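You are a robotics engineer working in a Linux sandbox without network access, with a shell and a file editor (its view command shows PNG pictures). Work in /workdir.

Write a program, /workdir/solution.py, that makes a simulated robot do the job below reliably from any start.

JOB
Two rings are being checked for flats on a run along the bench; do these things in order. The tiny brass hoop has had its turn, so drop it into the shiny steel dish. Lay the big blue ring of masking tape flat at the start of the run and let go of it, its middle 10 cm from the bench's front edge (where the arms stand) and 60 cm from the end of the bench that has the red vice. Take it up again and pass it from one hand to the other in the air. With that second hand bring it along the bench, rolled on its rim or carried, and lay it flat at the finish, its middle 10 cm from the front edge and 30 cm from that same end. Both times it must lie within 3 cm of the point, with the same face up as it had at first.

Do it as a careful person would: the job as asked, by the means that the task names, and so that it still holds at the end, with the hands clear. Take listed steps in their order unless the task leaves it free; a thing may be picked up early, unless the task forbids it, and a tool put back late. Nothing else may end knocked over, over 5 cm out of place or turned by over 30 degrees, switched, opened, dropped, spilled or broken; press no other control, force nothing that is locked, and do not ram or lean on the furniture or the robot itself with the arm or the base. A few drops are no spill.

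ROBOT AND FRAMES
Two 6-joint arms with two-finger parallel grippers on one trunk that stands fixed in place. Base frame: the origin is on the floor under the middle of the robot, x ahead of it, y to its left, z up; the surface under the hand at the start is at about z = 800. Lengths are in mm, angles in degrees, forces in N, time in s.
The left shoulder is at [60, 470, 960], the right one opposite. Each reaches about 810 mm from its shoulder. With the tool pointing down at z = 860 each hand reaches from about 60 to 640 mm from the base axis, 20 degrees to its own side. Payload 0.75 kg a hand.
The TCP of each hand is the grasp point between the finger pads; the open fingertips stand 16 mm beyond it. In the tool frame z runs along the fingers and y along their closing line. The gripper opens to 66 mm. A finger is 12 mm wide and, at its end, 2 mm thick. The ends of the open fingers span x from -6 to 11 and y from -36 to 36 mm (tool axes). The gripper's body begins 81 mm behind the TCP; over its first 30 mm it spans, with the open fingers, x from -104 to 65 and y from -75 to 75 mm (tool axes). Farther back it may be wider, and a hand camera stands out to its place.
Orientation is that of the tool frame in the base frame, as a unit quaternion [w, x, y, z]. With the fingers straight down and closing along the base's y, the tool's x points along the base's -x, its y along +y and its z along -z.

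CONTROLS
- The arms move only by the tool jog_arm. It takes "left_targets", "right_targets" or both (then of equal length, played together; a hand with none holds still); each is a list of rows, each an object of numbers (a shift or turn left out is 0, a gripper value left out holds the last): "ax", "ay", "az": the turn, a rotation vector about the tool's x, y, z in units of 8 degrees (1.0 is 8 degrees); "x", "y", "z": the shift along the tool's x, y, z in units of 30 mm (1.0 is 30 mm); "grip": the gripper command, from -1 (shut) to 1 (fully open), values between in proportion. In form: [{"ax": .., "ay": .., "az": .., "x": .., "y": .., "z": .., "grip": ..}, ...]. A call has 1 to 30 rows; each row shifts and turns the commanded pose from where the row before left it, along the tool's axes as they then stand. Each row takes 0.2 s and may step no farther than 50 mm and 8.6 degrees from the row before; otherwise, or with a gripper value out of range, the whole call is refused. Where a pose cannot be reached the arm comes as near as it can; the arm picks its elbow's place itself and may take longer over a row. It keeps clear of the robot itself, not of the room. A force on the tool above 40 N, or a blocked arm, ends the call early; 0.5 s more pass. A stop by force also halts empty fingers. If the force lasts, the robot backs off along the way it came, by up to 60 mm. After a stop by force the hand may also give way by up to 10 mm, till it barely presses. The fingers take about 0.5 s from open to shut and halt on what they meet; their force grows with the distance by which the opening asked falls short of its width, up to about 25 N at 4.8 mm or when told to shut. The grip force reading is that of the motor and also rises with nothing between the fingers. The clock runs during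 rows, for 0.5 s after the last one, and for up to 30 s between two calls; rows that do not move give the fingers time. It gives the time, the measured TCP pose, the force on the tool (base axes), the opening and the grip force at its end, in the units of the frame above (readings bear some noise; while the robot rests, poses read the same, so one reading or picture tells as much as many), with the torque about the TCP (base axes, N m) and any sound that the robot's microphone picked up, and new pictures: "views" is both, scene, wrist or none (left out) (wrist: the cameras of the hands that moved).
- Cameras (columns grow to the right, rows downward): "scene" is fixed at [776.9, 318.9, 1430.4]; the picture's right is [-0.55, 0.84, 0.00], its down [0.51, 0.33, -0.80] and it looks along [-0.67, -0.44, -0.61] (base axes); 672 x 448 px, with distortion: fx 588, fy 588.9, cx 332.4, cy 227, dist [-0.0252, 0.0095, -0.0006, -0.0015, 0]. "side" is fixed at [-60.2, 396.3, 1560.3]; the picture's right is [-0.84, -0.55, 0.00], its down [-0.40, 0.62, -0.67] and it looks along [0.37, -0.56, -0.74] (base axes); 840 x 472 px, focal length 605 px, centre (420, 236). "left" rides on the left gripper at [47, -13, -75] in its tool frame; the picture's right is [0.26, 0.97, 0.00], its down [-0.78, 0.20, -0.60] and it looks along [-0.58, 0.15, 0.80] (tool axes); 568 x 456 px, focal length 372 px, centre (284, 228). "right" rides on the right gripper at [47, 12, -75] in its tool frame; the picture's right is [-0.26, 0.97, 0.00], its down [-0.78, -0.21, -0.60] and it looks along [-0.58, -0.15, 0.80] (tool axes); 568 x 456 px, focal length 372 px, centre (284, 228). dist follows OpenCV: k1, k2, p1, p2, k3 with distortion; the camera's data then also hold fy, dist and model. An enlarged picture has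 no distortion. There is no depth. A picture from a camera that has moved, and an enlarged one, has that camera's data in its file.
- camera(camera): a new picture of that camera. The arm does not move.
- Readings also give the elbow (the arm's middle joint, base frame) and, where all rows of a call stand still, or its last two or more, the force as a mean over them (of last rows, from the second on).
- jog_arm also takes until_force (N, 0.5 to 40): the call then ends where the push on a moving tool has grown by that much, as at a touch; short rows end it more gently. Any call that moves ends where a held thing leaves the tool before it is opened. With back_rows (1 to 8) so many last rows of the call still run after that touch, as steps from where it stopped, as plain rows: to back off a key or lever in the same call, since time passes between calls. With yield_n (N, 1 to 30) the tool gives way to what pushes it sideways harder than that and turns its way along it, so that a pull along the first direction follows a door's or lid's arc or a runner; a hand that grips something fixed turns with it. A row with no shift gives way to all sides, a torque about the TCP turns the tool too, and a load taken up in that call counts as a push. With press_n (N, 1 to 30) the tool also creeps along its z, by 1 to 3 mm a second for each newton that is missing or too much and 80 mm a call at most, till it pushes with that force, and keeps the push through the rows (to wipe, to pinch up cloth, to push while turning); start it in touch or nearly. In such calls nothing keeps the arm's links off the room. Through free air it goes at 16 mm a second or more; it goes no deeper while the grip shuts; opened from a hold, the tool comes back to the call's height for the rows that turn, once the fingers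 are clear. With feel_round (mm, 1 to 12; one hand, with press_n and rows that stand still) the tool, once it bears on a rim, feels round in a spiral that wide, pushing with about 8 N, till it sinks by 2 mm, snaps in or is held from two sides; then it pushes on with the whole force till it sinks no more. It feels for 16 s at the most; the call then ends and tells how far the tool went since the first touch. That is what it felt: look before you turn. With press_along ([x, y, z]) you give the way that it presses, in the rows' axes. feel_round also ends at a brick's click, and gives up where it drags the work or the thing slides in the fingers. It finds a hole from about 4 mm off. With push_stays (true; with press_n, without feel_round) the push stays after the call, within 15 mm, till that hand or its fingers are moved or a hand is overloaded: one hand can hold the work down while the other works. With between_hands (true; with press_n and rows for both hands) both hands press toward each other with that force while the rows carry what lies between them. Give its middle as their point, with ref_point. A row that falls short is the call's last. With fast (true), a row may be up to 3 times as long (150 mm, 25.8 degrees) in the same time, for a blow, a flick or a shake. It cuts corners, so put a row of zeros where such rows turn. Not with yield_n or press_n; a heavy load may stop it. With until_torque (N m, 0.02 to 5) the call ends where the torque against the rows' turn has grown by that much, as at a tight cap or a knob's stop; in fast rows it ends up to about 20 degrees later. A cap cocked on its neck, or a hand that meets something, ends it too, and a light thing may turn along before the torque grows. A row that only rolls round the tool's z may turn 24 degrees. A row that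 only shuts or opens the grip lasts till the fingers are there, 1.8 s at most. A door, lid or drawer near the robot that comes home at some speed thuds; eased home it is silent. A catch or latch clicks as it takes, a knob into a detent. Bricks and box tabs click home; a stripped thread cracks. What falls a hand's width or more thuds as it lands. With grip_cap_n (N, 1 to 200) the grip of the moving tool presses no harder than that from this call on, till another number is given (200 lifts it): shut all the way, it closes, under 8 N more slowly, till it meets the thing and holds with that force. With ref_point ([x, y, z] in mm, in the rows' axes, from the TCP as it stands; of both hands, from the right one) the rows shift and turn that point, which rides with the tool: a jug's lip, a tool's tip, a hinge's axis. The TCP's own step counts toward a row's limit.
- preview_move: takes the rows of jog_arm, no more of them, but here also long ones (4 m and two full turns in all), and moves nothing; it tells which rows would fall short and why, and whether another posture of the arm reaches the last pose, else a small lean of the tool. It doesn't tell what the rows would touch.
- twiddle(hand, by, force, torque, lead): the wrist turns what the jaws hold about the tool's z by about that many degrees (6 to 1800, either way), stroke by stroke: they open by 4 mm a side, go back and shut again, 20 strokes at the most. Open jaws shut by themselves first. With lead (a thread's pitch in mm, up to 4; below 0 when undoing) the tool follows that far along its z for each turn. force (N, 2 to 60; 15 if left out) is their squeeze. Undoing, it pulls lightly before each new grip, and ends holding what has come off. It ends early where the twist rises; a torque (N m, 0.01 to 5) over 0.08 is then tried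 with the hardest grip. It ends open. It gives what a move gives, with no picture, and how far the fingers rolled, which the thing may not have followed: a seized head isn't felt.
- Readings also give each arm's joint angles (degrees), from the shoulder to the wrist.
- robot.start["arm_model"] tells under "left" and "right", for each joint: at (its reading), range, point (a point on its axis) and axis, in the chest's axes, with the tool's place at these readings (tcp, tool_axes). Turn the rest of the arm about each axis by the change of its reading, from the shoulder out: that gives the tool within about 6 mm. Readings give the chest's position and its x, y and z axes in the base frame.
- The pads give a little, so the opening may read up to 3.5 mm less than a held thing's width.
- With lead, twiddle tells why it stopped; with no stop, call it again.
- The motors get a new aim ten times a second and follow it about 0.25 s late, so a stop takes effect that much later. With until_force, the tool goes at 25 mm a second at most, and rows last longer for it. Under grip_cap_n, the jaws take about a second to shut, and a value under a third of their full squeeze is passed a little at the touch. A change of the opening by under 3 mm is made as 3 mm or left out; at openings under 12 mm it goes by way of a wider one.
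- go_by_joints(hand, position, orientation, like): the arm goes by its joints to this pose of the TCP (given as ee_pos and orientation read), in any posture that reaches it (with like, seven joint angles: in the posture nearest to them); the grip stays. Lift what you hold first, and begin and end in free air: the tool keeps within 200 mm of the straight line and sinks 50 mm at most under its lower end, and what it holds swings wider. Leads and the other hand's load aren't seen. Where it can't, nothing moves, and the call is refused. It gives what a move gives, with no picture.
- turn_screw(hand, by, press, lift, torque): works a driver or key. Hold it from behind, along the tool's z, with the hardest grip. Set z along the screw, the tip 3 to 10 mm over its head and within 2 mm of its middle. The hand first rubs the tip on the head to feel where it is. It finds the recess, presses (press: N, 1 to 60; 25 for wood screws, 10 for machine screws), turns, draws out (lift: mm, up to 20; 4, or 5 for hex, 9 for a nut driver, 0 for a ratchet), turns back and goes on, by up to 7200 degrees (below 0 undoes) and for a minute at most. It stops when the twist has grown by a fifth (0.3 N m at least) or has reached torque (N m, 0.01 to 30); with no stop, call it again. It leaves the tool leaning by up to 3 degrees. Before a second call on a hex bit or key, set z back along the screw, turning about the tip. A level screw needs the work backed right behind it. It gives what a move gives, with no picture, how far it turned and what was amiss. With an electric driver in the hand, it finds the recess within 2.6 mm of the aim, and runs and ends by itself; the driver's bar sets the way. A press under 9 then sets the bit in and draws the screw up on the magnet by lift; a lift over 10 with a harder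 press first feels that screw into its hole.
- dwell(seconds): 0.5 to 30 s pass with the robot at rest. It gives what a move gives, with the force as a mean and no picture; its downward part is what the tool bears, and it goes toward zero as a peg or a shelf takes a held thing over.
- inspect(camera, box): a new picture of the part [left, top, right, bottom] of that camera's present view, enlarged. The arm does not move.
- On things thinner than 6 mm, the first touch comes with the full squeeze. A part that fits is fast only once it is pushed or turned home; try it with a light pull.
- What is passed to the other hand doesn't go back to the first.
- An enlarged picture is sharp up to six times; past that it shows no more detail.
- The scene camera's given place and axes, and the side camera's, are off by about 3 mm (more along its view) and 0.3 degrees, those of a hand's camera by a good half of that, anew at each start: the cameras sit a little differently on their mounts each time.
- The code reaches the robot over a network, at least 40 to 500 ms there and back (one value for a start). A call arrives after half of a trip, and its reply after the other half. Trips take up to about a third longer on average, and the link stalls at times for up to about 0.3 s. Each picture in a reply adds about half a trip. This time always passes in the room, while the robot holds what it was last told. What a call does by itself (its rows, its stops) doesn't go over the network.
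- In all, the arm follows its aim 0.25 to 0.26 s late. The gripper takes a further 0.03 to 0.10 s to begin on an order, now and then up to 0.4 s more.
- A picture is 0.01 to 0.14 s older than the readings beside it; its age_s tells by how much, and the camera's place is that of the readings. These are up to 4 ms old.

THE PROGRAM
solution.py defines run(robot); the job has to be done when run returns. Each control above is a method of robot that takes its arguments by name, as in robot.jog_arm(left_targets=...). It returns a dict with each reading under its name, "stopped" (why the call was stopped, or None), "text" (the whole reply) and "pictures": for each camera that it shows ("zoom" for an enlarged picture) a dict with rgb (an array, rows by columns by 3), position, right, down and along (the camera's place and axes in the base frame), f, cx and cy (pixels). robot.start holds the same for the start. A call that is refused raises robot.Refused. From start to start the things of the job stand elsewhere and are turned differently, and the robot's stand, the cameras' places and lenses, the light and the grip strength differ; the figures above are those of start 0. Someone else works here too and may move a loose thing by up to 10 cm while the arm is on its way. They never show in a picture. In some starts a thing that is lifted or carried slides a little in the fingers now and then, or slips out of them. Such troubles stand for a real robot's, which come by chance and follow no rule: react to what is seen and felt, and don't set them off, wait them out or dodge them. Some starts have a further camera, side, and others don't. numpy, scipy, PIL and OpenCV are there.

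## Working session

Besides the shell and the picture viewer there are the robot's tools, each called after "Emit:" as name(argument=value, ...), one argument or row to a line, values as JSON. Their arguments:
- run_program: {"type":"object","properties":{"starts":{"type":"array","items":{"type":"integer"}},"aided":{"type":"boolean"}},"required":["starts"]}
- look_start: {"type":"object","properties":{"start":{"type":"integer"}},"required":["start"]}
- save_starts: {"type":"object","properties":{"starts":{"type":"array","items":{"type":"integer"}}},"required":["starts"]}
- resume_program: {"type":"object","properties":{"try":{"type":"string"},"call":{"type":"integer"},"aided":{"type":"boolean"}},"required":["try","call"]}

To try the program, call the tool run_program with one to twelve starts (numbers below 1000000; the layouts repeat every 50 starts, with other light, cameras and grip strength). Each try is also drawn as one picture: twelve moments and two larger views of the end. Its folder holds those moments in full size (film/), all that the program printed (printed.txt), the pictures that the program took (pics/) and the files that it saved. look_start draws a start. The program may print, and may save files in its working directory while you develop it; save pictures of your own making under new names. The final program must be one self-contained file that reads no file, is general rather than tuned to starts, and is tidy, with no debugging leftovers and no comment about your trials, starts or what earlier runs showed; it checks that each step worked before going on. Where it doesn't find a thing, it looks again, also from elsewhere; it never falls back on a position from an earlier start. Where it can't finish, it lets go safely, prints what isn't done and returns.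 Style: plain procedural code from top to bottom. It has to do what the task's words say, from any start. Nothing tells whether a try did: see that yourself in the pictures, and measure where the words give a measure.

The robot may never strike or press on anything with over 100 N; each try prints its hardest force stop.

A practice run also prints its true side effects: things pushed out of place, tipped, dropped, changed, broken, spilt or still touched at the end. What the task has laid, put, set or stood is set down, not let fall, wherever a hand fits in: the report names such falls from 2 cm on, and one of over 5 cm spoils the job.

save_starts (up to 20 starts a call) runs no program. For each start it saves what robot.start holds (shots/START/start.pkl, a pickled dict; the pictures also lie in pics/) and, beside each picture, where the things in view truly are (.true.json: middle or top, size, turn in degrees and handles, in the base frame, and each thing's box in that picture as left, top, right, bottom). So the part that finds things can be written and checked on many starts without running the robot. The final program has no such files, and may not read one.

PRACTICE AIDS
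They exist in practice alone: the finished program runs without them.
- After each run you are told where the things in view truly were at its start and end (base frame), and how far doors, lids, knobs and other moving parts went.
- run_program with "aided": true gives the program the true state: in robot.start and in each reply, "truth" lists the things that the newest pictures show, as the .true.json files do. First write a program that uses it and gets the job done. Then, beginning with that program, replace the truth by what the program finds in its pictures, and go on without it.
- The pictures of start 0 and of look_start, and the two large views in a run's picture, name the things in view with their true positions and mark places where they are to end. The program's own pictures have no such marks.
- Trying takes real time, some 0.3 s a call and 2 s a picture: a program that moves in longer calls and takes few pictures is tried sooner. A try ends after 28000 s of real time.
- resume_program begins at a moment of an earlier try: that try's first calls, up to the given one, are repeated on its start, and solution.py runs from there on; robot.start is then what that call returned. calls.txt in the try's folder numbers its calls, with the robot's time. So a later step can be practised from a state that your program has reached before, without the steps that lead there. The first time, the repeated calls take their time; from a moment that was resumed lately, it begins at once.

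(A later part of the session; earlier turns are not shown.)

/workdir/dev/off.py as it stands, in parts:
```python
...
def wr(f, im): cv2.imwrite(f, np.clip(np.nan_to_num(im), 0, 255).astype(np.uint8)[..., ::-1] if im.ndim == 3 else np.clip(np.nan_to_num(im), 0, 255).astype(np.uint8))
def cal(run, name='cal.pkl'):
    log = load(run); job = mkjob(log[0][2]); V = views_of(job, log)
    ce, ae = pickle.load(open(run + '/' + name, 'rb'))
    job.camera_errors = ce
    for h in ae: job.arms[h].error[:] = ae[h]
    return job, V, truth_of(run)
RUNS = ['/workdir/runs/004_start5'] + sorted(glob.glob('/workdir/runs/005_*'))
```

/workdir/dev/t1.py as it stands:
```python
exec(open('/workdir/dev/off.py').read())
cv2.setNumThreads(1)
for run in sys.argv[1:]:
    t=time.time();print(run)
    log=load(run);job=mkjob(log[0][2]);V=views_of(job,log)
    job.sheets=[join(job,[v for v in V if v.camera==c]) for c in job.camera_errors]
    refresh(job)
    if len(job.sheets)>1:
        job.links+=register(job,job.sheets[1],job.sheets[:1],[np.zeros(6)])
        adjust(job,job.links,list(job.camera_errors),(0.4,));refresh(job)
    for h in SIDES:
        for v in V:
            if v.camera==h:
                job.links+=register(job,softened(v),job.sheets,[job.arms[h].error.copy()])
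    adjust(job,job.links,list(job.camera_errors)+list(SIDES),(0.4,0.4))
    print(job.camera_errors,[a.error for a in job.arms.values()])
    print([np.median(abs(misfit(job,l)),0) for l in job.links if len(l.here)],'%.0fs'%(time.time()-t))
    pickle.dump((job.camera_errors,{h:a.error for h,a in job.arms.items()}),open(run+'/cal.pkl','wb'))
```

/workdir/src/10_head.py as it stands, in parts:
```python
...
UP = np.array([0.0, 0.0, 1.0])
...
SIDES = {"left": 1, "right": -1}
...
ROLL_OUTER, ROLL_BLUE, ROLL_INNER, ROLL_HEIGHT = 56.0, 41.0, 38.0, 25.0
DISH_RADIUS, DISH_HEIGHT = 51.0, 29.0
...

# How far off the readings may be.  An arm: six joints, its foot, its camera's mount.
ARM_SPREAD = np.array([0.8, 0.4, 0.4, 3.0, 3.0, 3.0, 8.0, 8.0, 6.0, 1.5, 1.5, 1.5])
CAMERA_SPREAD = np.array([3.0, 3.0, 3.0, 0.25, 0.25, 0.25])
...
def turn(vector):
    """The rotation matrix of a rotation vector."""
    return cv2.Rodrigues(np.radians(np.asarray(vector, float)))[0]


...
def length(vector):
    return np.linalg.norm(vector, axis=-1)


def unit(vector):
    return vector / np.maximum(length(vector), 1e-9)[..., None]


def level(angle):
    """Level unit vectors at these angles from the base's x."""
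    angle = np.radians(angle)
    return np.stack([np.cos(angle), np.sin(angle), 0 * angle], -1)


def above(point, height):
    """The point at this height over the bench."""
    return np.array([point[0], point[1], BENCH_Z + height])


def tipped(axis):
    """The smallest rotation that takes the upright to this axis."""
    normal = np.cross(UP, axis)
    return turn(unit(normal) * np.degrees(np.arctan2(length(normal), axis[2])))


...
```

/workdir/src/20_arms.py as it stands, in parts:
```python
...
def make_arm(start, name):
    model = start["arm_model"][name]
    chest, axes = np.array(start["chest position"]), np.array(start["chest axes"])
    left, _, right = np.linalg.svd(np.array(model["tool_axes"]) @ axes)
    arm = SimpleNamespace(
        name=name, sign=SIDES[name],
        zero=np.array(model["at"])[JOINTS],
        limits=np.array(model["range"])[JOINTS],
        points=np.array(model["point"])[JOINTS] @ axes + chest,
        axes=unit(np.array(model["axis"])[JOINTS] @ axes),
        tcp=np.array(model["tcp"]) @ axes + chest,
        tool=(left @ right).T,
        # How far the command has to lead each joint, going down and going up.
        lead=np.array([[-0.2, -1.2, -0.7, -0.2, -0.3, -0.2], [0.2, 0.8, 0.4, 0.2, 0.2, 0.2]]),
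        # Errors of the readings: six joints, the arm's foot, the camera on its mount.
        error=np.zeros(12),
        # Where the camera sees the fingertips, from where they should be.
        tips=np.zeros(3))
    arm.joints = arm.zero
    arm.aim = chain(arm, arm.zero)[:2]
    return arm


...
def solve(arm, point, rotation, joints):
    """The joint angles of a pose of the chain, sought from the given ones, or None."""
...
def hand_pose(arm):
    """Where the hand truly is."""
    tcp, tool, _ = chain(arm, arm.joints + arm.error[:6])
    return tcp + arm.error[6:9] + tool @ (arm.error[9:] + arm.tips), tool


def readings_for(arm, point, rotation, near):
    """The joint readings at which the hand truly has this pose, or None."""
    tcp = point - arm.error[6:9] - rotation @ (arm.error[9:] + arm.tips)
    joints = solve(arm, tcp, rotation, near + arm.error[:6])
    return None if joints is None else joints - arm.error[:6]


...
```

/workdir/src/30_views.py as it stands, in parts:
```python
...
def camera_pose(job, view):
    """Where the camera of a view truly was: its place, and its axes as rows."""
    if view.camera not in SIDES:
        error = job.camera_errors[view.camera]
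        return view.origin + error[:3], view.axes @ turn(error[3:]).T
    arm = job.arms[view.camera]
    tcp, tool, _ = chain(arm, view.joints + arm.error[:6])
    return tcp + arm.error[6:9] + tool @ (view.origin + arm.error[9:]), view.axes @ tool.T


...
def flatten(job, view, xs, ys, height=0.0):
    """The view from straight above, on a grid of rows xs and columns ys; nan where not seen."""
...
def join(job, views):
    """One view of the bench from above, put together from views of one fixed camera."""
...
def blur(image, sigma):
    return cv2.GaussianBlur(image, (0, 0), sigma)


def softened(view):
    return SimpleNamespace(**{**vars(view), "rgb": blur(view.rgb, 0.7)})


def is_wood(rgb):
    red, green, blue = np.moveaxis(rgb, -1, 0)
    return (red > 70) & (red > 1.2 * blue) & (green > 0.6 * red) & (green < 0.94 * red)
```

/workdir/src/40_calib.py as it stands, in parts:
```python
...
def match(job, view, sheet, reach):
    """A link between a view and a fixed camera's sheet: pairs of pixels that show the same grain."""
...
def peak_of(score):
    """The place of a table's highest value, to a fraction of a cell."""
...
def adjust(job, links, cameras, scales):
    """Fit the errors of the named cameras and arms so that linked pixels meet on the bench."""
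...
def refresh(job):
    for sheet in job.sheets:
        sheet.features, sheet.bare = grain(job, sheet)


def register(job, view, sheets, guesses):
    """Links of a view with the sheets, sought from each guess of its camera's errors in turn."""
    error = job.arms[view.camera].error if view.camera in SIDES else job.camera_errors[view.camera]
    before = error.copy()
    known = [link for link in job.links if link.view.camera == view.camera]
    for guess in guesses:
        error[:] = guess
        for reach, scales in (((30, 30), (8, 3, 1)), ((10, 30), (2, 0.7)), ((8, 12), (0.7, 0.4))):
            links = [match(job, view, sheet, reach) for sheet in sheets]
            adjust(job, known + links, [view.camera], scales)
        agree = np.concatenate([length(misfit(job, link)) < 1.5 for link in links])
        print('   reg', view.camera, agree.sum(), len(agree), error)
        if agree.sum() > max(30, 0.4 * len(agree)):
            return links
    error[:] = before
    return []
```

```bash
cd /workdir && cat > src/50_find.py <<'EOF'

# ---------------------------------------------------------------- finding things in pictures

def measure_tips(job, arm, views):
    """Tell from the dark, open fingers in a hand's views where its fingertips are."""
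    brightest = blur(np.max([view.rgb.sum(-1) for view in views], axis=0), 0.8)
    dark = (brightest < 0.55 * np.median(brightest[:100])).astype(np.uint8)
    pixels = np.argwhere(cv2.morphologyEx(dark, cv2.MORPH_OPEN, np.ones((2, 2))))[:, ::-1]
    view, shifts = views[0], []
    for side in (-1, 1):
        corner = np.array([9.0, 33.0 * side, 16.0])
        local = (np.array([corner, corner + [2, -2 * side, 0]]) - view.origin) @ view.axes.T
        expected, beyond = view.centre + view.f * local[:, :2] / local[:, 2:]
        near = pixels[length(pixels - expected) < 30]
        if len(near):
            found = near[np.argmax(near @ (beyond - expected))]
            ray = (found - view.centre) / view.f @ view.axes[:2] + view.axes[2]
            shifts.append(view.origin + ray * (corner[2] - view.origin[2]) / ray[2] - corner)
    if len(shifts) == 2 and length(shifts[0] - shifts[1]) < 4:
        arm.tips = np.mean(shifts, axis=0)
    return shifts


def find_edge(job, views, outward):
    """An edge of the bench, as (normal, offset): the innermost long line where its wood ends."""
    xs, ys = np.arange(100.0, 520.0), np.arange(-800.0, 800.0)
    stride = np.round(level(outward)[:2]).astype(int)
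    steps = []
    for view in views:
        flat = blur(flatten(job, view, xs, ys), 0.8)
        shade = np.log(flat.sum(-1) + 30)
        inner, outer = (np.roll(shade, stride * k, (0, 1)) for k in (2, -2))
        fall = np.nan_to_num(inner - outer)
        steepest = (fall >= np.roll(fall, stride, (0, 1))) & (fall > np.roll(fall, -stride, (0, 1)))
        lasting = np.roll(shade, stride * 5, (0, 1)) - np.roll(shade, -stride * 5, (0, 1)) > 0.15
        rows, columns = np.nonzero(steepest & lasting & (fall > 0.15) & np.roll(is_wood(flat), stride * 5, (0, 1)))
        steps.append(np.stack([xs[rows], ys[columns]], -1))
    steps = np.concatenate(steps)
    lines = []
    for normal in level(outward + np.arange(-6.0, 6.1, 0.2))[:, :2]:
        votes = np.convolve(np.histogram(steps @ normal, np.arange(-900, 900))[0], np.ones(3), "same")
        lines += [(votes[k], k - 899.5, normal) for k in np.nonzero(votes > 90)[0]]
    if not lines:
        return None
    middle = np.mean([camera_pose(job, view)[0][:2] for view in views], axis=0)
    lines = [line for line in lines if line[0] > 0.5 * max(line[0] for line in lines)]
    innermost = min(offset - middle @ normal for _, offset, normal in lines)
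    _, offset, normal = max((line for line in lines if line[1] - middle @ line[2] < innermost + 8), key=lambda line: line[0])
    return np.r_[normal, 0], np.mean((steps @ normal)[np.abs(steps @ normal - offset) < 2])


def shows_vice(job, views, end):
    """Whether something big and red stands near this end of the bench."""
    xs, ys = np.arange(200.0, 900.0, 3), np.sort(end[0][1] * np.arange(end[1] - 350, end[1], 3))
    flats = [np.moveaxis(flatten(job, view, xs, ys, 30), -1, 0) for view in views]
    return 9 * np.any([(red > 50) & (red > 2 * green) & (red > 2 * blue) for red, green, blue in flats], axis=0).sum()


def blueness(rgb):
    return (rgb[..., 2] - rgb[..., 0]) / (rgb[..., 2] + rgb[..., 0] + 40)


def band(inner, outer, step):
    """A filter that takes the mean between two radii, on a grid of this step."""
    reach = np.arange(-int(outer / step), int(outer / step) + 1) * step
    radius = np.hypot(reach, reach[:, None])
    inside = ((radius >= inner) & (radius <= outer)).astype(np.float32)
    return inside / inside.sum()


def filtered(image, kernel):
    return cv2.filter2D(np.nan_to_num(image.astype(np.float32)), -1, kernel, borderType=cv2.BORDER_CONSTANT)


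def grid(point, radius, step):
    return (np.arange(point[k] - radius, point[k] + radius, step) for k in (0, 1))


def fit_roll(job, views, centre, axis):
    """The roll's pose, as its middle and its upper axis, fitted to the outline of its blue; or None."""
    origins, rays = [], []
    for view in views:
        shade = blueness(blur(view.rgb, 0.8))
        blue = (shade > 0.06).astype(np.uint8) & cv2.dilate((shade > 0.2).astype(np.uint8), np.ones((7, 7)))
        outline = (blue > cv2.erode(blue, np.ones((3, 3)))) & (cv2.erode(shade, np.ones((7, 7))) < -0.18)
        origin, axes = camera_pose(job, view)
        seen = unit((np.argwhere(outline)[:, ::-1] - view.centre) / view.f @ axes[:2] + axes[2])
        seen = seen[length(np.cross(seen, centre - origin)) < ROLL_OUTER + 35]
        rays.append(seen[::len(seen) // 300 + 1])
        origins.append(np.tile(origin, (len(rays[-1]), 1)))
    origins, rays = np.concatenate(origins), np.concatenate(rays)
    if len(rays) < 80:
        return None

    def gaps(values):
        frame = turn([values[3], values[4], 0]) @ tipped(axis)
        start, way = (origins - centre - values[:3]) @ frame, rays @ frame
        top, bottom = ((side * ROLL_HEIGHT / 2 - start[:, 2]) / np.minimum(way[:, 2], -0.05) for side in (1, -1))
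        nearest = np.clip(-(start * way)[:, :2].sum(1) / ((way[:, :2] ** 2).sum(1) + 1e-9), top, bottom)
        outer = length((start + nearest[:, None] * way)[:, :2]) - ROLL_OUTER
        inner = length((start + top[:, None] * way)[:, :2]) - ROLL_BLUE
        return np.where(np.abs(outer) < np.abs(inner), outer, inner)

    def residuals(values, scale):
        return np.r_[np.sign(gaps(values)) * np.sqrt(np.log1p((gaps(values) / scale) ** 2)), values / 10]

    values = np.zeros(5)
    for scale in (8.0, 3.0, 1.0):
        values = least_squares(residuals, values, args=(scale,), max_nfev=30).x
    if np.mean(np.abs(gaps(values)) < 1.5) < 0.65:
        return None
    return centre + values[:3], turn([values[3], values[4], 0]) @ axis


def find_roll(job, views, point, radius):
    """The pose of the roll where it lies within this radius of the point, or None."""
    xs, ys = grid(point, radius + ROLL_OUTER, 2.0)
    blue = [blueness(flatten(job, view, xs, ys, ROLL_HEIGHT)) > 0.15 for view in views]
    score = sum(np.maximum(filtered(mask, band(ROLL_BLUE + 1, ROLL_OUTER - 1, 2.0))
                           - filtered(mask, band(0, ROLL_INNER, 2.0)), 0) ** 2 for mask in blue)
    row, column = np.unravel_index(np.argmax(score), score.shape)
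    return fit_roll(job, views, above((xs[row], ys[column]), ROLL_HEIGHT / 2), UP) if score.max() > 0.06 else None


def find_dish(job, views, point, radius):
    """The middle of the dish within this radius of the point, or None: a round rim with grey inside."""
    xs, ys = grid(point, radius + DISH_RADIUS + 15, 1.5)
    rim = band(DISH_RADIUS - 1.5, DISH_RADIUS + 1.5, 1.5)
    reach = np.arange(len(rim)) - len(rim) // 2
    double = 2 * np.arctan2(reach, reach[:, None]).astype(np.float32)
    scores = []
    for view in views:
        flat = blur(flatten(job, softened(view), xs, ys, DISH_HEIGHT), 0.6)
        along, across = np.gradient(np.log(flat + 20), axis=(0, 1))
        energy = (along ** 2 + across ** 2).sum(-1) + 0.004
        round_rim = (filtered((along ** 2 - across ** 2).sum(-1) / energy, rim * np.cos(double))
                     + filtered(2 * (along * across).sum(-1) / energy, rim * np.sin(double)))
        grey = (flat.min(-1) > 0.62 * flat.max(-1)) & (flat.max(-1) > 60)
        steel = filtered(grey, band(0, DISH_RADIUS - 3, 1.5)) - filtered(grey, band(DISH_RADIUS + 3, DISH_RADIUS + 12, 1.5))
        scores.append(np.maximum(round_rim, 0) * np.maximum(steel, 0))
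    score = np.sum(scores, axis=0)
    row, column = peak_of(score)
    return above((xs[0] + 1.5 * row, ys[0] + 1.5 * column), 0), score.max(), [round(float(s[int(round(row)),int(round(column))]),2) for s in scores], score
EOF
cat > dev/t5.py <<'EOF'
exec(open('/workdir/dev/off.py').read())
cv2.setNumThreads(1)
for run in RUNS:
    job,V,T=cal(run); t=time.time()
    L=[v for v in V if v.camera=='left'];R=[v for v in V if v.camera=='right']
    s=[measure_tips(job,job.arms[h],W) for h,W in (('left',L),('right',R))]
    f=find_edge(job,[L[2],L[4],R[2]],180); e=find_edge(job,[L[4]],90)
    st=T['bench front strip']
    corner=np.linalg.solve([f[0][:2],e[0][:2]],[f[1],e[1]])
    off=corner-[st[0]-130,st[1]+950]
    print(run[-8:],'tips',*[np.array(x).ravel()[[0,1,3,4]] if len(x)==2 else x for x in s],'corner',off,np.degrees([f[0][1],e[0][0]]),'vice',shows_vice(job,L,e),shows_vice(job,list(job.first_views.values()),e),shows_vice(job,V,(np.array([0,-1,0]),e[1])),'%.1fs'%(time.time()-t))
    mid=np.array([400,0,800])
    out=[]
    for name,W in (('scene',[v for v in V if v.camera=='scene']),('side',[v for v in V if v.camera=='side']),('wrist',L+R),('all',V)):
        t=time.time();r=find_roll(job,W,mid,400)
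        out.append(None if r is None else np.r_[r[0]-T['masking tape']-[*off,.5],np.degrees(r[1][:2]),time.time()-t])
    print('   roll',*out)
    out=[]
    for name,W in (('scene',[v for v in V if v.camera=='scene']),('side',[v for v in V if v.camera=='side']),('wrist',L+R)):
        t=time.time();r=find_dish(job,W,mid,300)
        xs,ys=grid(mid,300+66,1.5); far=np.hypot(xs[:,None]-r[0][0],ys-r[0][1])>25
        out.append('%s %.2f/%.2f %.1fs'%((r[0]-T['steel parts dish'])[:2]-off,r[1],r[3][far].max(),time.time()-t))
    print('   dish',*out)
EOF
python dev/t5.py 2>&1 | grep -v Warn
```

```text
4_start5 tips [1.2 2.9 1.3 4.6] [-2.5  0.  -2.2  2.3] corner [ 0.9 -0.8] [0. 0.] vice 2709 6813 1845 0.2s
   roll [ 1.6 -7.5 -3.6 -1.   1.   0.2] [-5.  -0.3 -5.5 -0.1  0.1  0.2] [-0.   1.5 -1.1 -0.3  0.1  0.3] [-0.8  2.1 -0.1 -0.9  0.6  0.7]
   dish [-1.7  2.1] 0.59/0.12 0.5s [-1.9  1.8] 0.60/0.15 0.8s [-1.1  2.9] 2.26/0.60 1.1s
5_start0 tips [-0.8  0.2 -0.8  1.7] [-0.5 -0.2 -0.4  0.8] corner [1.1 0.1] [0.2 0.4] vice 2628 9198 1494 0.2s
   roll [-6.3 -5.  -5.9  0.1 -0.6  0.2] [ 2.3 -6.2 -7.8  0.4 -0.5  0.1] [-1.9 -0.8 -0.5  0.2 -1.7  0.3] [-2.2 -0.4 -0.2  0.4 -1.8  0.6]
   dish [16.7 17.5] 0.13/0.08 0.8s [298.1  -6.5] 0.16/0.13 0.7s [-4.   1.5] 2.01/0.33 1.1s
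start108 tips [-0.1 -0.2 -0.2  1.6] [-4.6  0.9 -4.2  0.5] corner [-0.5 -3.8] [0.  0.4] vice 981 9252 1818 0.2s
   roll [-2.6 -3.1 -5.4 -0.3  0.5  0.1] [-5.2  1.6 -7.8  1.6  0.2  0.2] [ 0.5  0.1 -0.2 -0.2 -1.9  0.3] [-0.1  1.1  0.5  0.1 -1.8  0.6]
   dish [3.1 4.9] 0.22/0.12 0.7s [ 2.  -1.6] 0.64/0.17 0.8s [0.9 0.2] 0.66/0.19 1.1s
start112 tips [-3.   0.8 -3.2  1.8] [-2.1 -0.8 -2.   0.6] corner [ 2.3 -2.6] [0.2 0. ] vice 2178 11322 1053 0.2s
   roll [-6.9 -7.5 -7.3 -0.3  0.1  0.2] [-5.9  1.3 -6.3  1.6 -1.   0.2] [-0.9  0.5 -0.7 -1.4  1.   0.3] [-2.3  1.9  0.9 -0.5 -1.4  0.7]
   dish [-3.3  1.1] 0.49/0.12 0.6s [-0.5  1.2] 0.69/0.26 0.9s [-2.4  2.1] 2.59/0.49 1.1s
_start14 tips [-0.6 -0.4 -1.1  2. ] [-0.4 -0.1 -0.   1.3] corner [ 0.3 -0.8] [0.  0.4] vice 369 9864 2088 0.2s
   roll [-6.2 -1.6 -6.5 -0.3 -0.1  0.2] [  1.6  -1.3 -10.4  -3.8   3.4   0.3] [ 2.6 -2.7 -1.7 -1.4  1.8  0.3] [-0.5 -0.   1.2 -2.   2.8  0.7]
   dish [ 2.  -0.5] 0.63/0.11 0.8s [-1.9  0.5] 0.62/0.08 0.9s [0.  1.3] 2.22/0.42 1.1s
_start17 tips [-1.4 -0.4 -1.1  4.3] [-0.9  2.  -0.8  3. ] corner [ 3.3 -0.4] [0. 0.] vice 1440 9909 1206 0.2s
   roll [  7.3   5.4 -10.2  -0.3  -0.    0.2] [-5.4 -2.5 -7.6 -0.6  0.7  0.2] [-0.2  0.7 -0.1  0.7 -1.5  0.3] [-0.5  1.1 -0.3  1.4 -0.9  0.6]
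   dish [-0.7  2.8] 0.53/0.15 0.6s [2.2 4. ] 0.22/0.09 0.7s [-0.3  1.3] 1.71/0.29 1.1s
_start18 tips [-0.8  1.6 -0.8  1.7] [-2.3  1.4 -2.2  1.9] corner [-3.2 -2.5] [-0.2 -0.2] vice 2466 25254 2421 0.2s
   roll [-5.9  8.1 -4.2  0.2 -0.1  0.2] [ 2.5 10.  -5.7  0.3 -0.5  0.1] [ 2.7  2.3 -2.  -0.4 -0.   0.3] [ 1.   4.1 -0.6  0.1  0.5  0.5]
   dish [-0.7  3.7] 0.84/0.08 0.6s [0.4 3.3] 0.64/0.13 0.5s [0.5 3.6] 2.70/0.48 1.1s
5_start3 tips [-1.1  1.9 -1.4  3.1] [-2.2  0.1 -2.   2. ] corner [0.4 0.7] [0.  0.4] vice 315 7722 999 0.2s
   roll [  2.8 -20.7 -11.6  -0.1   0.2   0.1] [-9.5 -5.  -7.3  0.2  0.6  0.2] [ 1.  -0.1 -1.3 -0.5  0.2  0.3] [-0.9  1.8  0.3 -0.  -1.   0.6]
   dish [-1.3  1.5] 0.58/0.15 0.5s [-1.   1.8] 0.69/0.16 0.8s [-1.3  1.7] 1.72/0.35 1.1s
_start52 tips [-1.2  1.5 -1.3  0.6] [-0.9 -1.  -0.8  4.2] corner [ 3.7 -0.8] [0.2 0.4] vice 1062 9630 2385 0.2s
   roll [-6.6 -5.7 -5.  -0.1 -0.2  0.2] [-6.   0.9 -4.2  0.  -0.1  0.2] [-2.1 -1.3  0.1 -0.6 -1.5  0.3] [-2.4 -1.1  0.4 -0.4 -1.2  0.6]
   dish [18.3 15.4] 0.15/0.11 0.7s [-0.1 -3.2] 0.38/0.17 0.7s [-2.4  0.6] 2.73/0.62 1.1s
_start56 tips [0.5 2.1 0.4 0.9] [-1.   0.2 -0.7  0.9] corner [1.  2.3] [0.2 0.4] vice 2556 10332 954 0.2s
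   roll [-7.4 -1.4 -7.9  1.   0.3  0.2] None [-1.2 -1.4 -1.6 -0.6 -0.2  0.3] [-1.8 -0.4  0.2 -0.1  1.1  0.6]
   dish [ 0.9 -0.6] 0.67/0.19 0.8s [-1.7 -0.2] 0.58/0.12 0.7s [-1.7  0.3] 2.48/0.47 1.1s
_start59 tips [-0.8 -1.4 -0.8  2.3] [-3.8  0.1 -3.4  1.4] corner [4.2 2.4] [0.2 0.8] vice 3942 14643 1278 0.2s
   roll [-4.3 -2.3 -3.1 -0.1 -0.2  0.2] [-1.8 -0.5 -2.1  0.3  0.8  0.2] [ 0.5 -3.8 -1.2 -0.6  0.9  0.3] [-1.6 -2.5  0.7  0.  -0.2  0.7]
   dish [ 1.3 -2.7] 0.66/0.14 0.8s [-1.7 -5.1] 0.59/0.18 0.9s [-4.3 -2.4] 1.94/0.59 1.1s
_start69 tips [2.  2.1 1.8 2.7] [ 0.3  0.6 -0.1  0.6] corner [4.2 2.8] [0.2 0.4] vice 3105 14724 1305 0.2s
   roll [-6.   1.  -5.5  0.8 -0.7  0.2] [ 5.   0.4 -4.8  0.1 -0.   0.2] [-0.  -2.6 -1.1 -0.5  0.5  0.3] [-1.3 -1.7  0.1  0.5  0.8  0.6]
   dish [-2.8 -1. ] 0.59/0.12 0.8s [-1.  -0.1] 0.58/0.18 0.8s [-1. -1.] 1.83/0.26 1.1s
5_start7 tips [-0.   3.8 -0.6  2.3] [ 1.2 -2.4  1.4  2.3] corner [-0.4 -1.6] [0.  0.4] vice 1566 11952 135 0.2s
   roll [-4.8  1.8 -7.1  0.2 -1.2  0.2] [ 5.2 -4.6 -8.6 -0.6 -0.8  0.2] [ 0.5  1.  -1.  -0.1  0.8  0.3] [-0.3  1.4 -0.5  1.  -0.4  0.7]
   dish [ 0.1 -1. ] 0.64/0.14 0.8s [-1.1  1.6] 0.58/0.19 0.9s [-1.1  2.2] 2.13/0.45 1.1s
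```

```bash
cd /workdir && cat > dev/t6.py <<'EOF'
exec(open('/workdir/dev/off.py').read())
rows=[]
for run in [RUNS[k] for k in (5,8,10,12)]:
    job,V,T=cal(run); row=[]
    for h in SIDES:
        W=[v for v in V if v.camera==h]; s=measure_tips(job,job.arms[h],W); view=W[0]
        b=np.max([v.rgb for v in W],0)
        for side,sh in zip((-1,1),s):
            c=np.array([9,33.*side,16]); loc=(np.array([c,c+sh,c+sh-[10,0,0]])-view.origin)@view.axes.T; px=view.centre+view.f*loc[:,:2]/loc[:,2:]
            o=(px[0]-[40,25]).astype(int); im=cv2.resize(b[o[1]:o[1]+80,o[0]:o[0]+80],None,fx=4,fy=4,interpolation=cv2.INTER_NEAREST)
            for p,col in zip(px,((0,255,0),(255,0,0),(0,0,255))): cv2.circle(im,tuple(((p-o+.5)*4).astype(int)),3,col,-1)
            row.append(im)
    rows.append(np.hstack(row))
wr('v/a.png',np.vstack(rows))
EOF
python dev/t6.py
```

```text
(no output)
```

View /workdir/v/a.png

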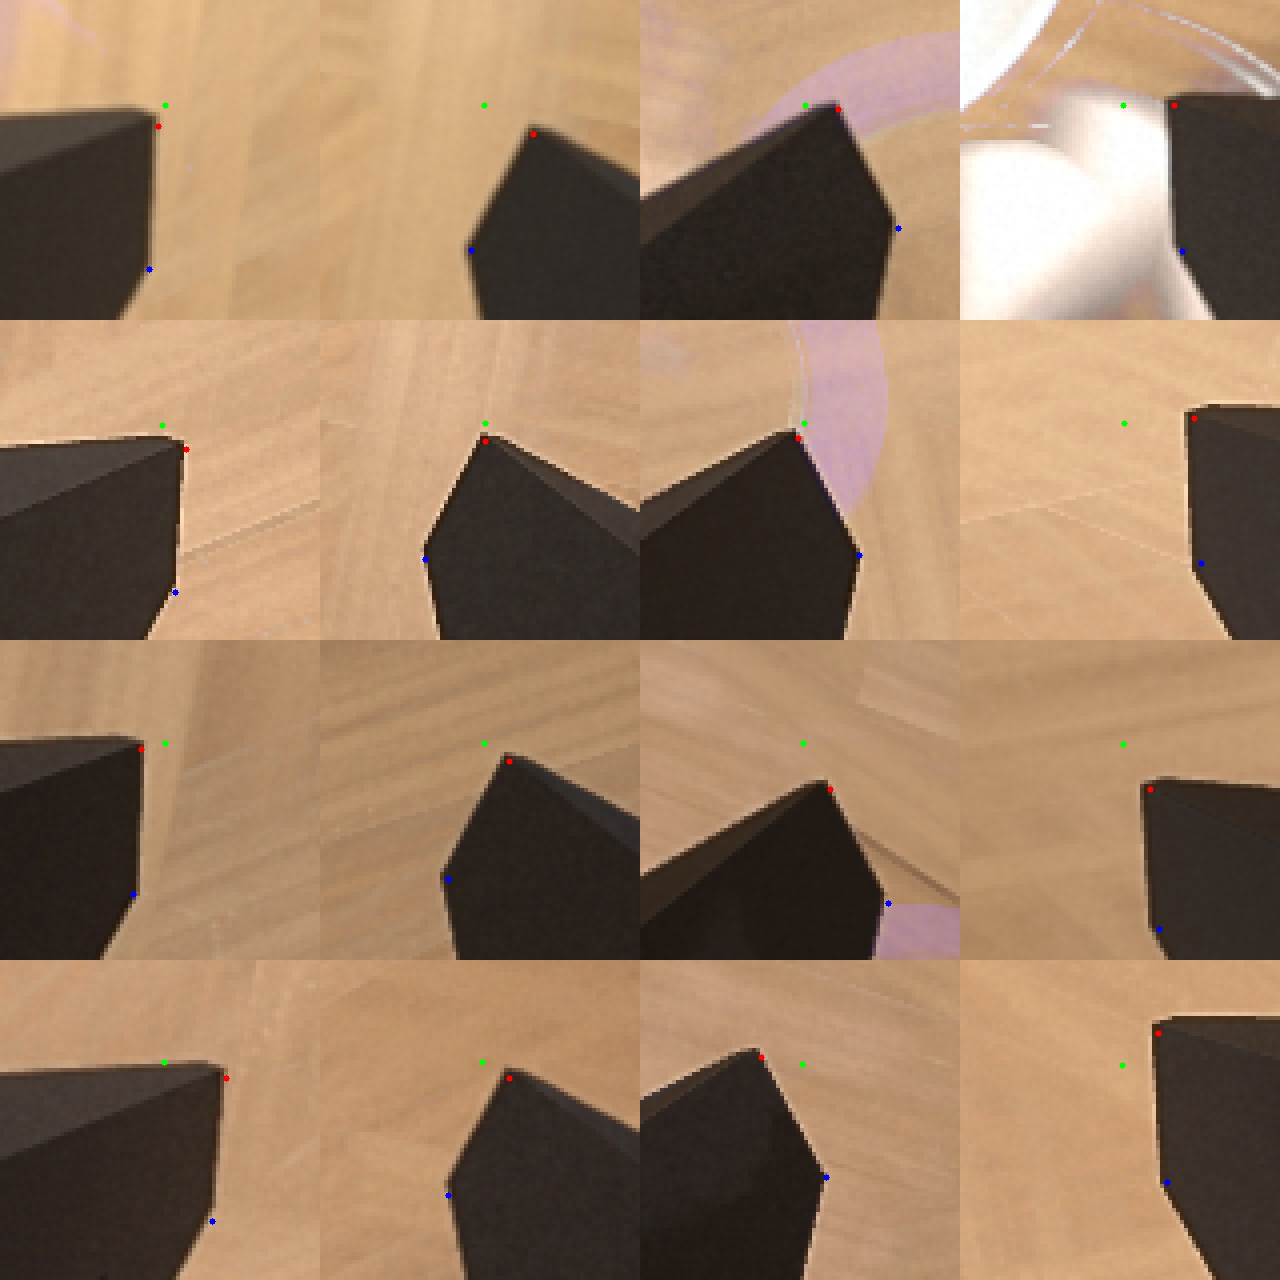

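```bash
cd /workdir && python - <<'EOF'
import re
s=open('src/50_find.py').read()
a=s.index('def measure_tips'); b=s.index('def find_edge')
s=s[:a]+'''def measure_mount(arm, views):
    """Tell from the dark, open fingers in a hand's views how its camera sits on the hand."""
    brightest = blur(np.max([view.rgb.sum(-1) for view in views], axis=0), 0.8)
    dark = (brightest < 0.55 * np.median(brightest[:100])).astype(np.uint8)
    pixels = np.argwhere(cv2.morphologyEx(dark, cv2.MORPH_OPEN, np.ones((2, 2))))[:, ::-1]
    view = views[0]

    def seen(points, mount):
        local = (points - view.origin - mount) @ view.axes.T
        return view.centre + view.f * local[:, :2] / local[:, 2:]

    corners = np.array([[9.0, -33.6, 16.0], [9.0, 33.6, 16.0]])
    found = []
    for expected, beyond in zip(seen(corners, 0), seen(corners + [[2, 2, 0], [2, -2, 0]], 0)):
        near = pixels[length(pixels - expected) < 35]
        if len(near):
            found.append(near[np.argmax(near @ (beyond - expected))])
    if len(found) == 2:
        fit = least_squares(lambda mount: np.r_[(seen(corners, mount) - found).ravel(), mount / 3], np.zeros(3))
        if fit.cost < 20:
            arm.mount = fit.x
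    return fit


'''+s[b:]
open('src/50_find.py','w').write(s)
EOF
cat > dev/t7.py <<'EOF'
exec(open('/workdir/dev/off.py').read())
cv2.setNumThreads(1)
ARM_SPREAD[9:]=6
for run in RUNS[int(sys.argv[1])::2]:
    job,V,T=cal(run)
    job.sheets=[join(job,[v for v in V if v.camera==c]) for c in job.camera_errors]
    refresh(job)
    for h,a in job.arms.items():
        W=[v for v in V if v.camera==h]
        fit=measure_mount(a,W)
        links=[match(job,softened(v),s,(8,12)) for v in W for s in job.sheets]
        adjust(job,links,[h],(0.4,0.4))
        print(run[-8:],h,'mount from fingers',fit.x,'cost %.1f'%fit.cost,'free fit',a.error[9:], 'diff',a.error[9:]-fit.x,'foot',a.error[6:9],a.error[:6])
EOF
python dev/t7.py 0 > v/t1a.txt & python dev/t7.py 1 > v/t1b.txt; wait; cat v/t1a.txt v/t1b.txt | sort -k2,2 -s
```

```text
4_start5 left mount from fingers [-1.6 -3.6  0.8] cost 0.9 free fit [-3.3 -3.6  1.8] diff [-1.7 -0.   1. ] foot [ 3.5 -0.3  0.9] [ 0.1  0.1  0.2 -0.3  1.  -0.7]
start108 left mount from fingers [-0.2 -0.6  0.7] cost 0.1 free fit [-1.5 -0.1  1.3] diff [-1.3  0.5  0.5] foot [-1.4 -4.1 -1.2] [ 0.1  0.  -0.1 -0.3 -0.  -4.7]
_start14 left mount from fingers [ 0.1 -0.6  1.5] cost 1.0 free fit [-2.4 -0.3  3.9] diff [-2.5  0.3  2.3] foot [-4.2 -1.7  0. ] [ 1.2  0.1 -0.5 -3.2 -0.7  0.7]
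_start18 left mount from fingers [ 1.4 -1.9 -1.4] cost 0.4 free fit [-0.7 -1.7  0.3] diff [-2.1  0.2  1.7] foot [-0.4 -3.7 -0.8] [ 1.  -0.1 -0.1 -3.3  1.2  1.9]
_start52 left mount from fingers [ 2.5 -1.4 -2.8] cost 0.9 free fit [ 1.5 -0.9 -2.7] diff [-1.   0.6  0. ] foot [-5.7 -2.2 -0.2] [ 0.8  0.2 -0.1 -2.4 -2.1 -0.4]
_start59 left mount from fingers [-0.6 -0.   3.2] cost 0.6 free fit [-1.2  0.1  2.8] diff [-0.7  0.1 -0.5] foot [-1.2  1.7  0.6] [ 0.2  0.1  0.2 -0.7 -1.4 -1.7]
5_start7 left mount from fingers [ 1.8 -3.6 -3.6] cost 2.8 free fit [-0.1 -4.  -2.2] diff [-2.  -0.5  1.5] foot [-1.7  0.2  0.5] [ 0.6  0.  -0.1 -1.2 -0.2 -0.2]
5_start0 left mount from fingers [ 0.6 -0.9  0.4] cost 0.1 free fit [-0.8 -1.   0.9] diff [-1.4 -0.1  0.5] foot [ 5.8 -1.7  0.2] [ 1.2 -0.1  0.4 -3.6  1.4  0.9]
start112 left mount from fingers [ 3.2 -1.4 -0.2] cost 0.8 free fit [ 2.5 -1.4 -0.4] diff [-0.6 -0.1 -0.2] foot [-3.7 -2.5 -1.3] [ 0.6  0.5 -0.4 -1.9 -0.8 -1.7]
_start17 left mount from fingers [-0.6 -1.3  4.3] cost 1.5 free fit [-1.8 -0.8  5.5] diff [-1.2  0.5  1.2] foot [ 6.2 -0.6  0.5] [ 0.8 -0.1  0.3 -2.3  0.6 -2.5]
5_start3 left mount from fingers [ 1.2 -2.5 -0.1] cost 0.8 free fit [-0.5 -2.   1.5] diff [-1.7  0.5  1.6] foot [-1.7  4.1  0.3] [-0.6 -0.4  0.4  2.2 -1.1  1.6]
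_start56 left mount from fingers [ 0.9 -1.9 -3.3] cost 1.0 free fit [-0.6 -1.7 -2.7] diff [-1.5  0.2  0.6] foot [0.4 2.7 0.4] [ 0.2 -0.3  0.4 -0.4 -0.3 -0.7]
_start69 left mount from fingers [-1.5 -2.5 -0.9] cost 0.7 free fit [-2.  -3.2 -0.5] diff [-0.4 -0.7  0.4] foot [-4.4  1.   2.4] [ 0.6  0.5  0.1 -2.2 -2.3  0.7]
4_start5 right mount from fingers [ 1.7 -1.4  1.4] cost 0.6 free fit [ 0.1 -2.1  2. ] diff [-1.6 -0.7  0.6] foot [ 1.   1.8 -1.8] [ 0.6  0.2 -0.5 -1.5  0.7 -2.4]
start108 right mount from fingers [ 5.3 -0.4 -2.1] cost 2.2 free fit [3.5 1.  0.7] diff [-1.8  1.4  2.8] foot [1.1 0.6 3.6] [-0.2  0.   0.6 -1.5  0.7  6.9]
_start14 right mount from fingers [ 0.1 -0.6  0.2] cost 0.5 free fit [-1.6 -0.9  1.6] diff [-1.7 -0.3  1.4] foot [-0.8 -2.   0.3] [-0.8 -0.2 -0.1  2.6 -0.   0.7]
_start18 right mount from fingers [ 2.7 -1.6 -0.9] cost 0.6 free fit [ 1.2 -1.7  0.5] diff [-1.5 -0.1  1.5] foot [-3.5 -0.5 -0.1] [ 0.3  0.2 -0.3 -0.4 -0.3  2.2]
_start52 right mount from fingers [-1.3 -2.3  5. ] cost 1.9 free fit [-2.9 -2.3  4.9] diff [-1.6 -0.  -0.1] foot [-1.5 -0.2 -2.1] [ 1.  -0.1 -0.2 -2.2 -0.9  0.2]
_start59 right mount from fingers [ 3.5 -0.8  0.1] cost 1.2 free fit [ 2.6 -0.5  1.4] diff [-0.9  0.3  1.3] foot [5.1 7.2 3.2] [ 1.3  0.2  0.5 -5.6  0.7 -0.5]
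5_start7 right mount from fingers [-3.1 -0.6  4.5] cost 1.9 free fit [-4.6 -0.3  5.8] diff [-1.4  0.2  1.4] foot [ 1.1 -0.4 -0.5] [-0.7  0.2 -0.4  1.5  1.6 -1.5]
5_start0 right mount from fingers [ 0.6 -0.3 -0.3] cost 0.1 free fit [-1.6  0.   0.6] diff [-2.2  0.3  0.9] foot [ 2.3  1.1 -1.3] [ 0.5 -0.2 -0.1 -1.1  1.3 -2. ]
start112 right mount from fingers [1.9 0.  0.2] cost 0.3 free fit [0.1 0.6 2.6] diff [-1.8  0.5  2.4] foot [0.9 1.2 1.9] [-0.4  0.2  0.2 -0.4  1.2 -1.8]
_start17 right mount from fingers [ 0.9 -2.5 -0.2] cost 0.4 free fit [ 0.1 -2.7 -0.8] diff [-0.8 -0.2 -0.6] foot [ 3.2 -1.8 -2.8] [-0.7 -0.2 -0.2  2.8  0.1  2.2]
5_start3 right mount from fingers [ 1.7 -1.2  0.9] cost 0.4 free fit [ 0.8 -1.   1.9] diff [-0.9  0.2  1.1] foot [-4.2  4.4 -0. ] [ 0.5  0.2 -0.1 -1.7 -1.1  1.2]
_start56 right mount from fingers [ 1.1 -0.5 -0.7] cost 0.4 free fit [-0.2  0.1  2.4] diff [-1.3  0.6  3.1] foot [0.7 1.8 2.9] [-1.   0.   0.1  2.1  0.8 -1.3]
_start69 right mount from fingers [ 0.6 -0.3 -1.6] cost 0.7 free fit [-0.  -0.3 -3.3] diff [-0.6  0.1 -1.7] foot [ 2.6  4.  -1.3] [ 0.   0.3  0.  -1.3  0.5  2.1]
```

```bash
cd /workdir && python - <<'EOF'
def sub(f,a,b):
    s=open(f).read(); assert a in s,(f,a); open(f,'w').write(s.replace(a,b))
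sub('src/20_arms.py','''        # Errors of the readings: six joints, the arm's foot, the camera on its mount.
        error=np.zeros(12),
        # Where the camera sees the fingertips, from where they should be.
        tips=np.zeros(3))''','''        # Errors of the readings: six joints, the arm's foot, the hand; and the camera on the hand.
        error=np.zeros(12), mount=np.zeros(3))''')
sub('src/20_arms.py','tool @ (arm.error[9:] + arm.tips), tool','tool @ arm.error[9:], tool')
sub('src/20_arms.py','rotation @ (arm.error[9:] + arm.tips)','rotation @ arm.error[9:]')
sub('src/30_views.py','(view.origin + arm.error[9:])','(view.origin + arm.error[9:] + arm.mount)')
sub('src/10_head.py',"its foot, its camera's mount.","its foot, its hand.")
sub('src/10_head.py',"6.0, 1.5, 1.5, 1.5])","6.0, 0.7, 0.7, 1.0])")
sub('src/50_find.py',"[[9.0, -33.6, 16.0], [9.0, 33.6, 16.0]]","[[7.5, -33.6, 16.7], [7.5, 33.6, 16.7]]")
sub('src/50_find.py',"    return fit\n","")
sub('src/40_calib.py',"        print('   reg', view.camera, agree.sum(), len(agree), error)\n","")
sub('dev/t1.py',"    for h in SIDES:\n","    for h in SIDES:\n        measure_mount(job.arms[h],[v for v in V if v.camera==h])\n")
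sub('dev/off.py',"    for h in ae: job.arms[h].error[:] = ae[h]\n","    for h in ae: job.arms[h].error[:] = ae[h]; measure_mount(job.arms[h],[v for v in V if v.camera==h])\n")
EOF
(python dev/t1.py runs/005_start52 runs/005_start3 runs/005_start56 runs/005_start7 runs/004_start5 runs/005_start0 runs/005_start17 > v/t1a.txt 2>&1 &) ; python dev/t1.py runs/005_start108 runs/005_start59 runs/005_start112 runs/005_start14 runs/005_start69 runs/005_start18 > v/t1b.txt 2>&1; sleep 25; grep -c scene v/t1a.txt v/t1b.txt
cat > dev/t8.py <<'EOF'
exec(open('/workdir/dev/off.py').read())
cv2.setNumThreads(1)
rows=[]; hoops=[]
for run in RUNS:
    job,V,T=cal(run)
    c,ax=find_roll(job,[v for v in V if v.camera in SIDES],np.array([400,0,800]),400)
    c[2]=812.5; out=[]
    for cams in (['scene'],['side'],['left','right']):
        O=[];D=[]
        for view in V:
            if view.camera not in cams: continue
            shade = blueness(blur(view.rgb, 0.8))
            blue = (shade > 0.06).astype(np.uint8) & cv2.dilate((shade > 0.2).astype(np.uint8), np.ones((7, 7)))
            outline = (blue > cv2.erode(blue, np.ones((3, 3)))) & (cv2.erode(shade, np.ones((7, 7))) < -0.18)
            origin, axes = camera_pose(job, view)
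            seen = unit((np.argwhere(outline)[:, ::-1] - view.centre) / view.f @ axes[:2] + axes[2])
            seen = seen[length(np.cross(seen, c - origin)) < ROLL_OUTER + 35]
            D.append(seen);O.append(np.tile(origin,(len(seen),1)))
        O=np.concatenate(O);way=np.concatenate(D)
        def gaps(p):
            start=O-c-[p[0],p[1],0]
            top,bot=((z-start[:,2])/way[:,2] for z in (12.5,-12.5))
            nearest = np.clip(-(start * way)[:, :2].sum(1) / ((way[:, :2] ** 2).sum(1) + 1e-9), top, bot)
            outer = length((start + nearest[:, None] * way)[:, :2]) - p[2]
            inner = length((start + top[:, None] * way)[:, :2]) - p[3]
            return np.where(np.abs(outer) < np.abs(inner), outer, inner)
        r=least_squares(gaps,[0,0,56,41],loss='cauchy',f_scale=.7); out.append(np.r_[r.x,np.median(abs(r.fun))])
    print(run[-8:],*out)
    row=[]
    for view in V:
        xs,ys=grid(T['mast hoop'],16,.33); f=flatten(job,view,xs,ys,1)
        if np.isfinite(f).all() and f.mean()>60 and len(row)<11: row.append(f)
    row+=[row[0]*0]*(11-len(row)); hoops.append(np.hstack(row))
wr('v/a.png',np.vstack([h[:96,:1067] for h in hoops]))
EOF
python dev/t8.py
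```

```text
v/t1a.txt:7
v/t1b.txt:6
4_start5 [-1.1  0.8 54.2 42.5  0.5] [-1.   0.5 55.2 41.5  0.2] [-1.1  0.4 54.8 41.9  0.4]
5_start0 [-0.5  0.8 55.2 41.   0.3] [-0.4  0.9 55.1 41.1  0.3] [-0.7  0.7 55.1 42.1  0.4]
start108 [-1.1  1.  55.2 41.6  0.2] [-1.1  0.9 55.3 41.6  0.2] [-1.2  0.5 54.6 41.9  0.5]
start112 [-2.   1.  54.9 41.7  0.3] [-2.   1.1 55.4 41.5  0.2] [-1.7  0.7 54.7 42.3  0.5]
_start14 [-3.7  2.9 55.3 41.4  0.2] [-3.4  2.7 55.3 41.8  0.2] [-3.   1.8 54.4 46.   0.7]
_start17 [-0.9  0.9 55.1 41.5  0.2] [-1.   0.6 55.3 41.5  0.2] [-1.1  0.4 54.8 42.1  0.4]
_start18 [-1.8  0.7 55.  41.8  0.3] [-1.8  0.8 55.2 41.5  0.2] [-1.9  0.7 54.3 42.1  0.5]
5_start3 [-2.5  1.8 54.3 41.7  0.4] [-2.4  1.9 55.  41.7  0.2] [-2.5  2.1 54.3 41.8  0.5]
_start52 [-0.7  0.1 55.3 41.3  0.4] [-0.8  0.3 55.5 41.   0.3] [-1.2  0.2 54.8 42.1  0.4]
_start56 [-1.3  1.1 55.3 41.6  0.2] [-0.6  1.1 55.6 41.   0.4] [-1.1  1.2 54.7 42.   0.4]Traceback (most recent call last):
  File "/workdir/dev/t8.py", line 6, in <module>
    c,ax=find_roll(job,[v for v in V if v.camera in SIDES],np.array([400,0,800]),400)
    ^^^^
TypeError: cannot unpack non-iterable NoneType object
```

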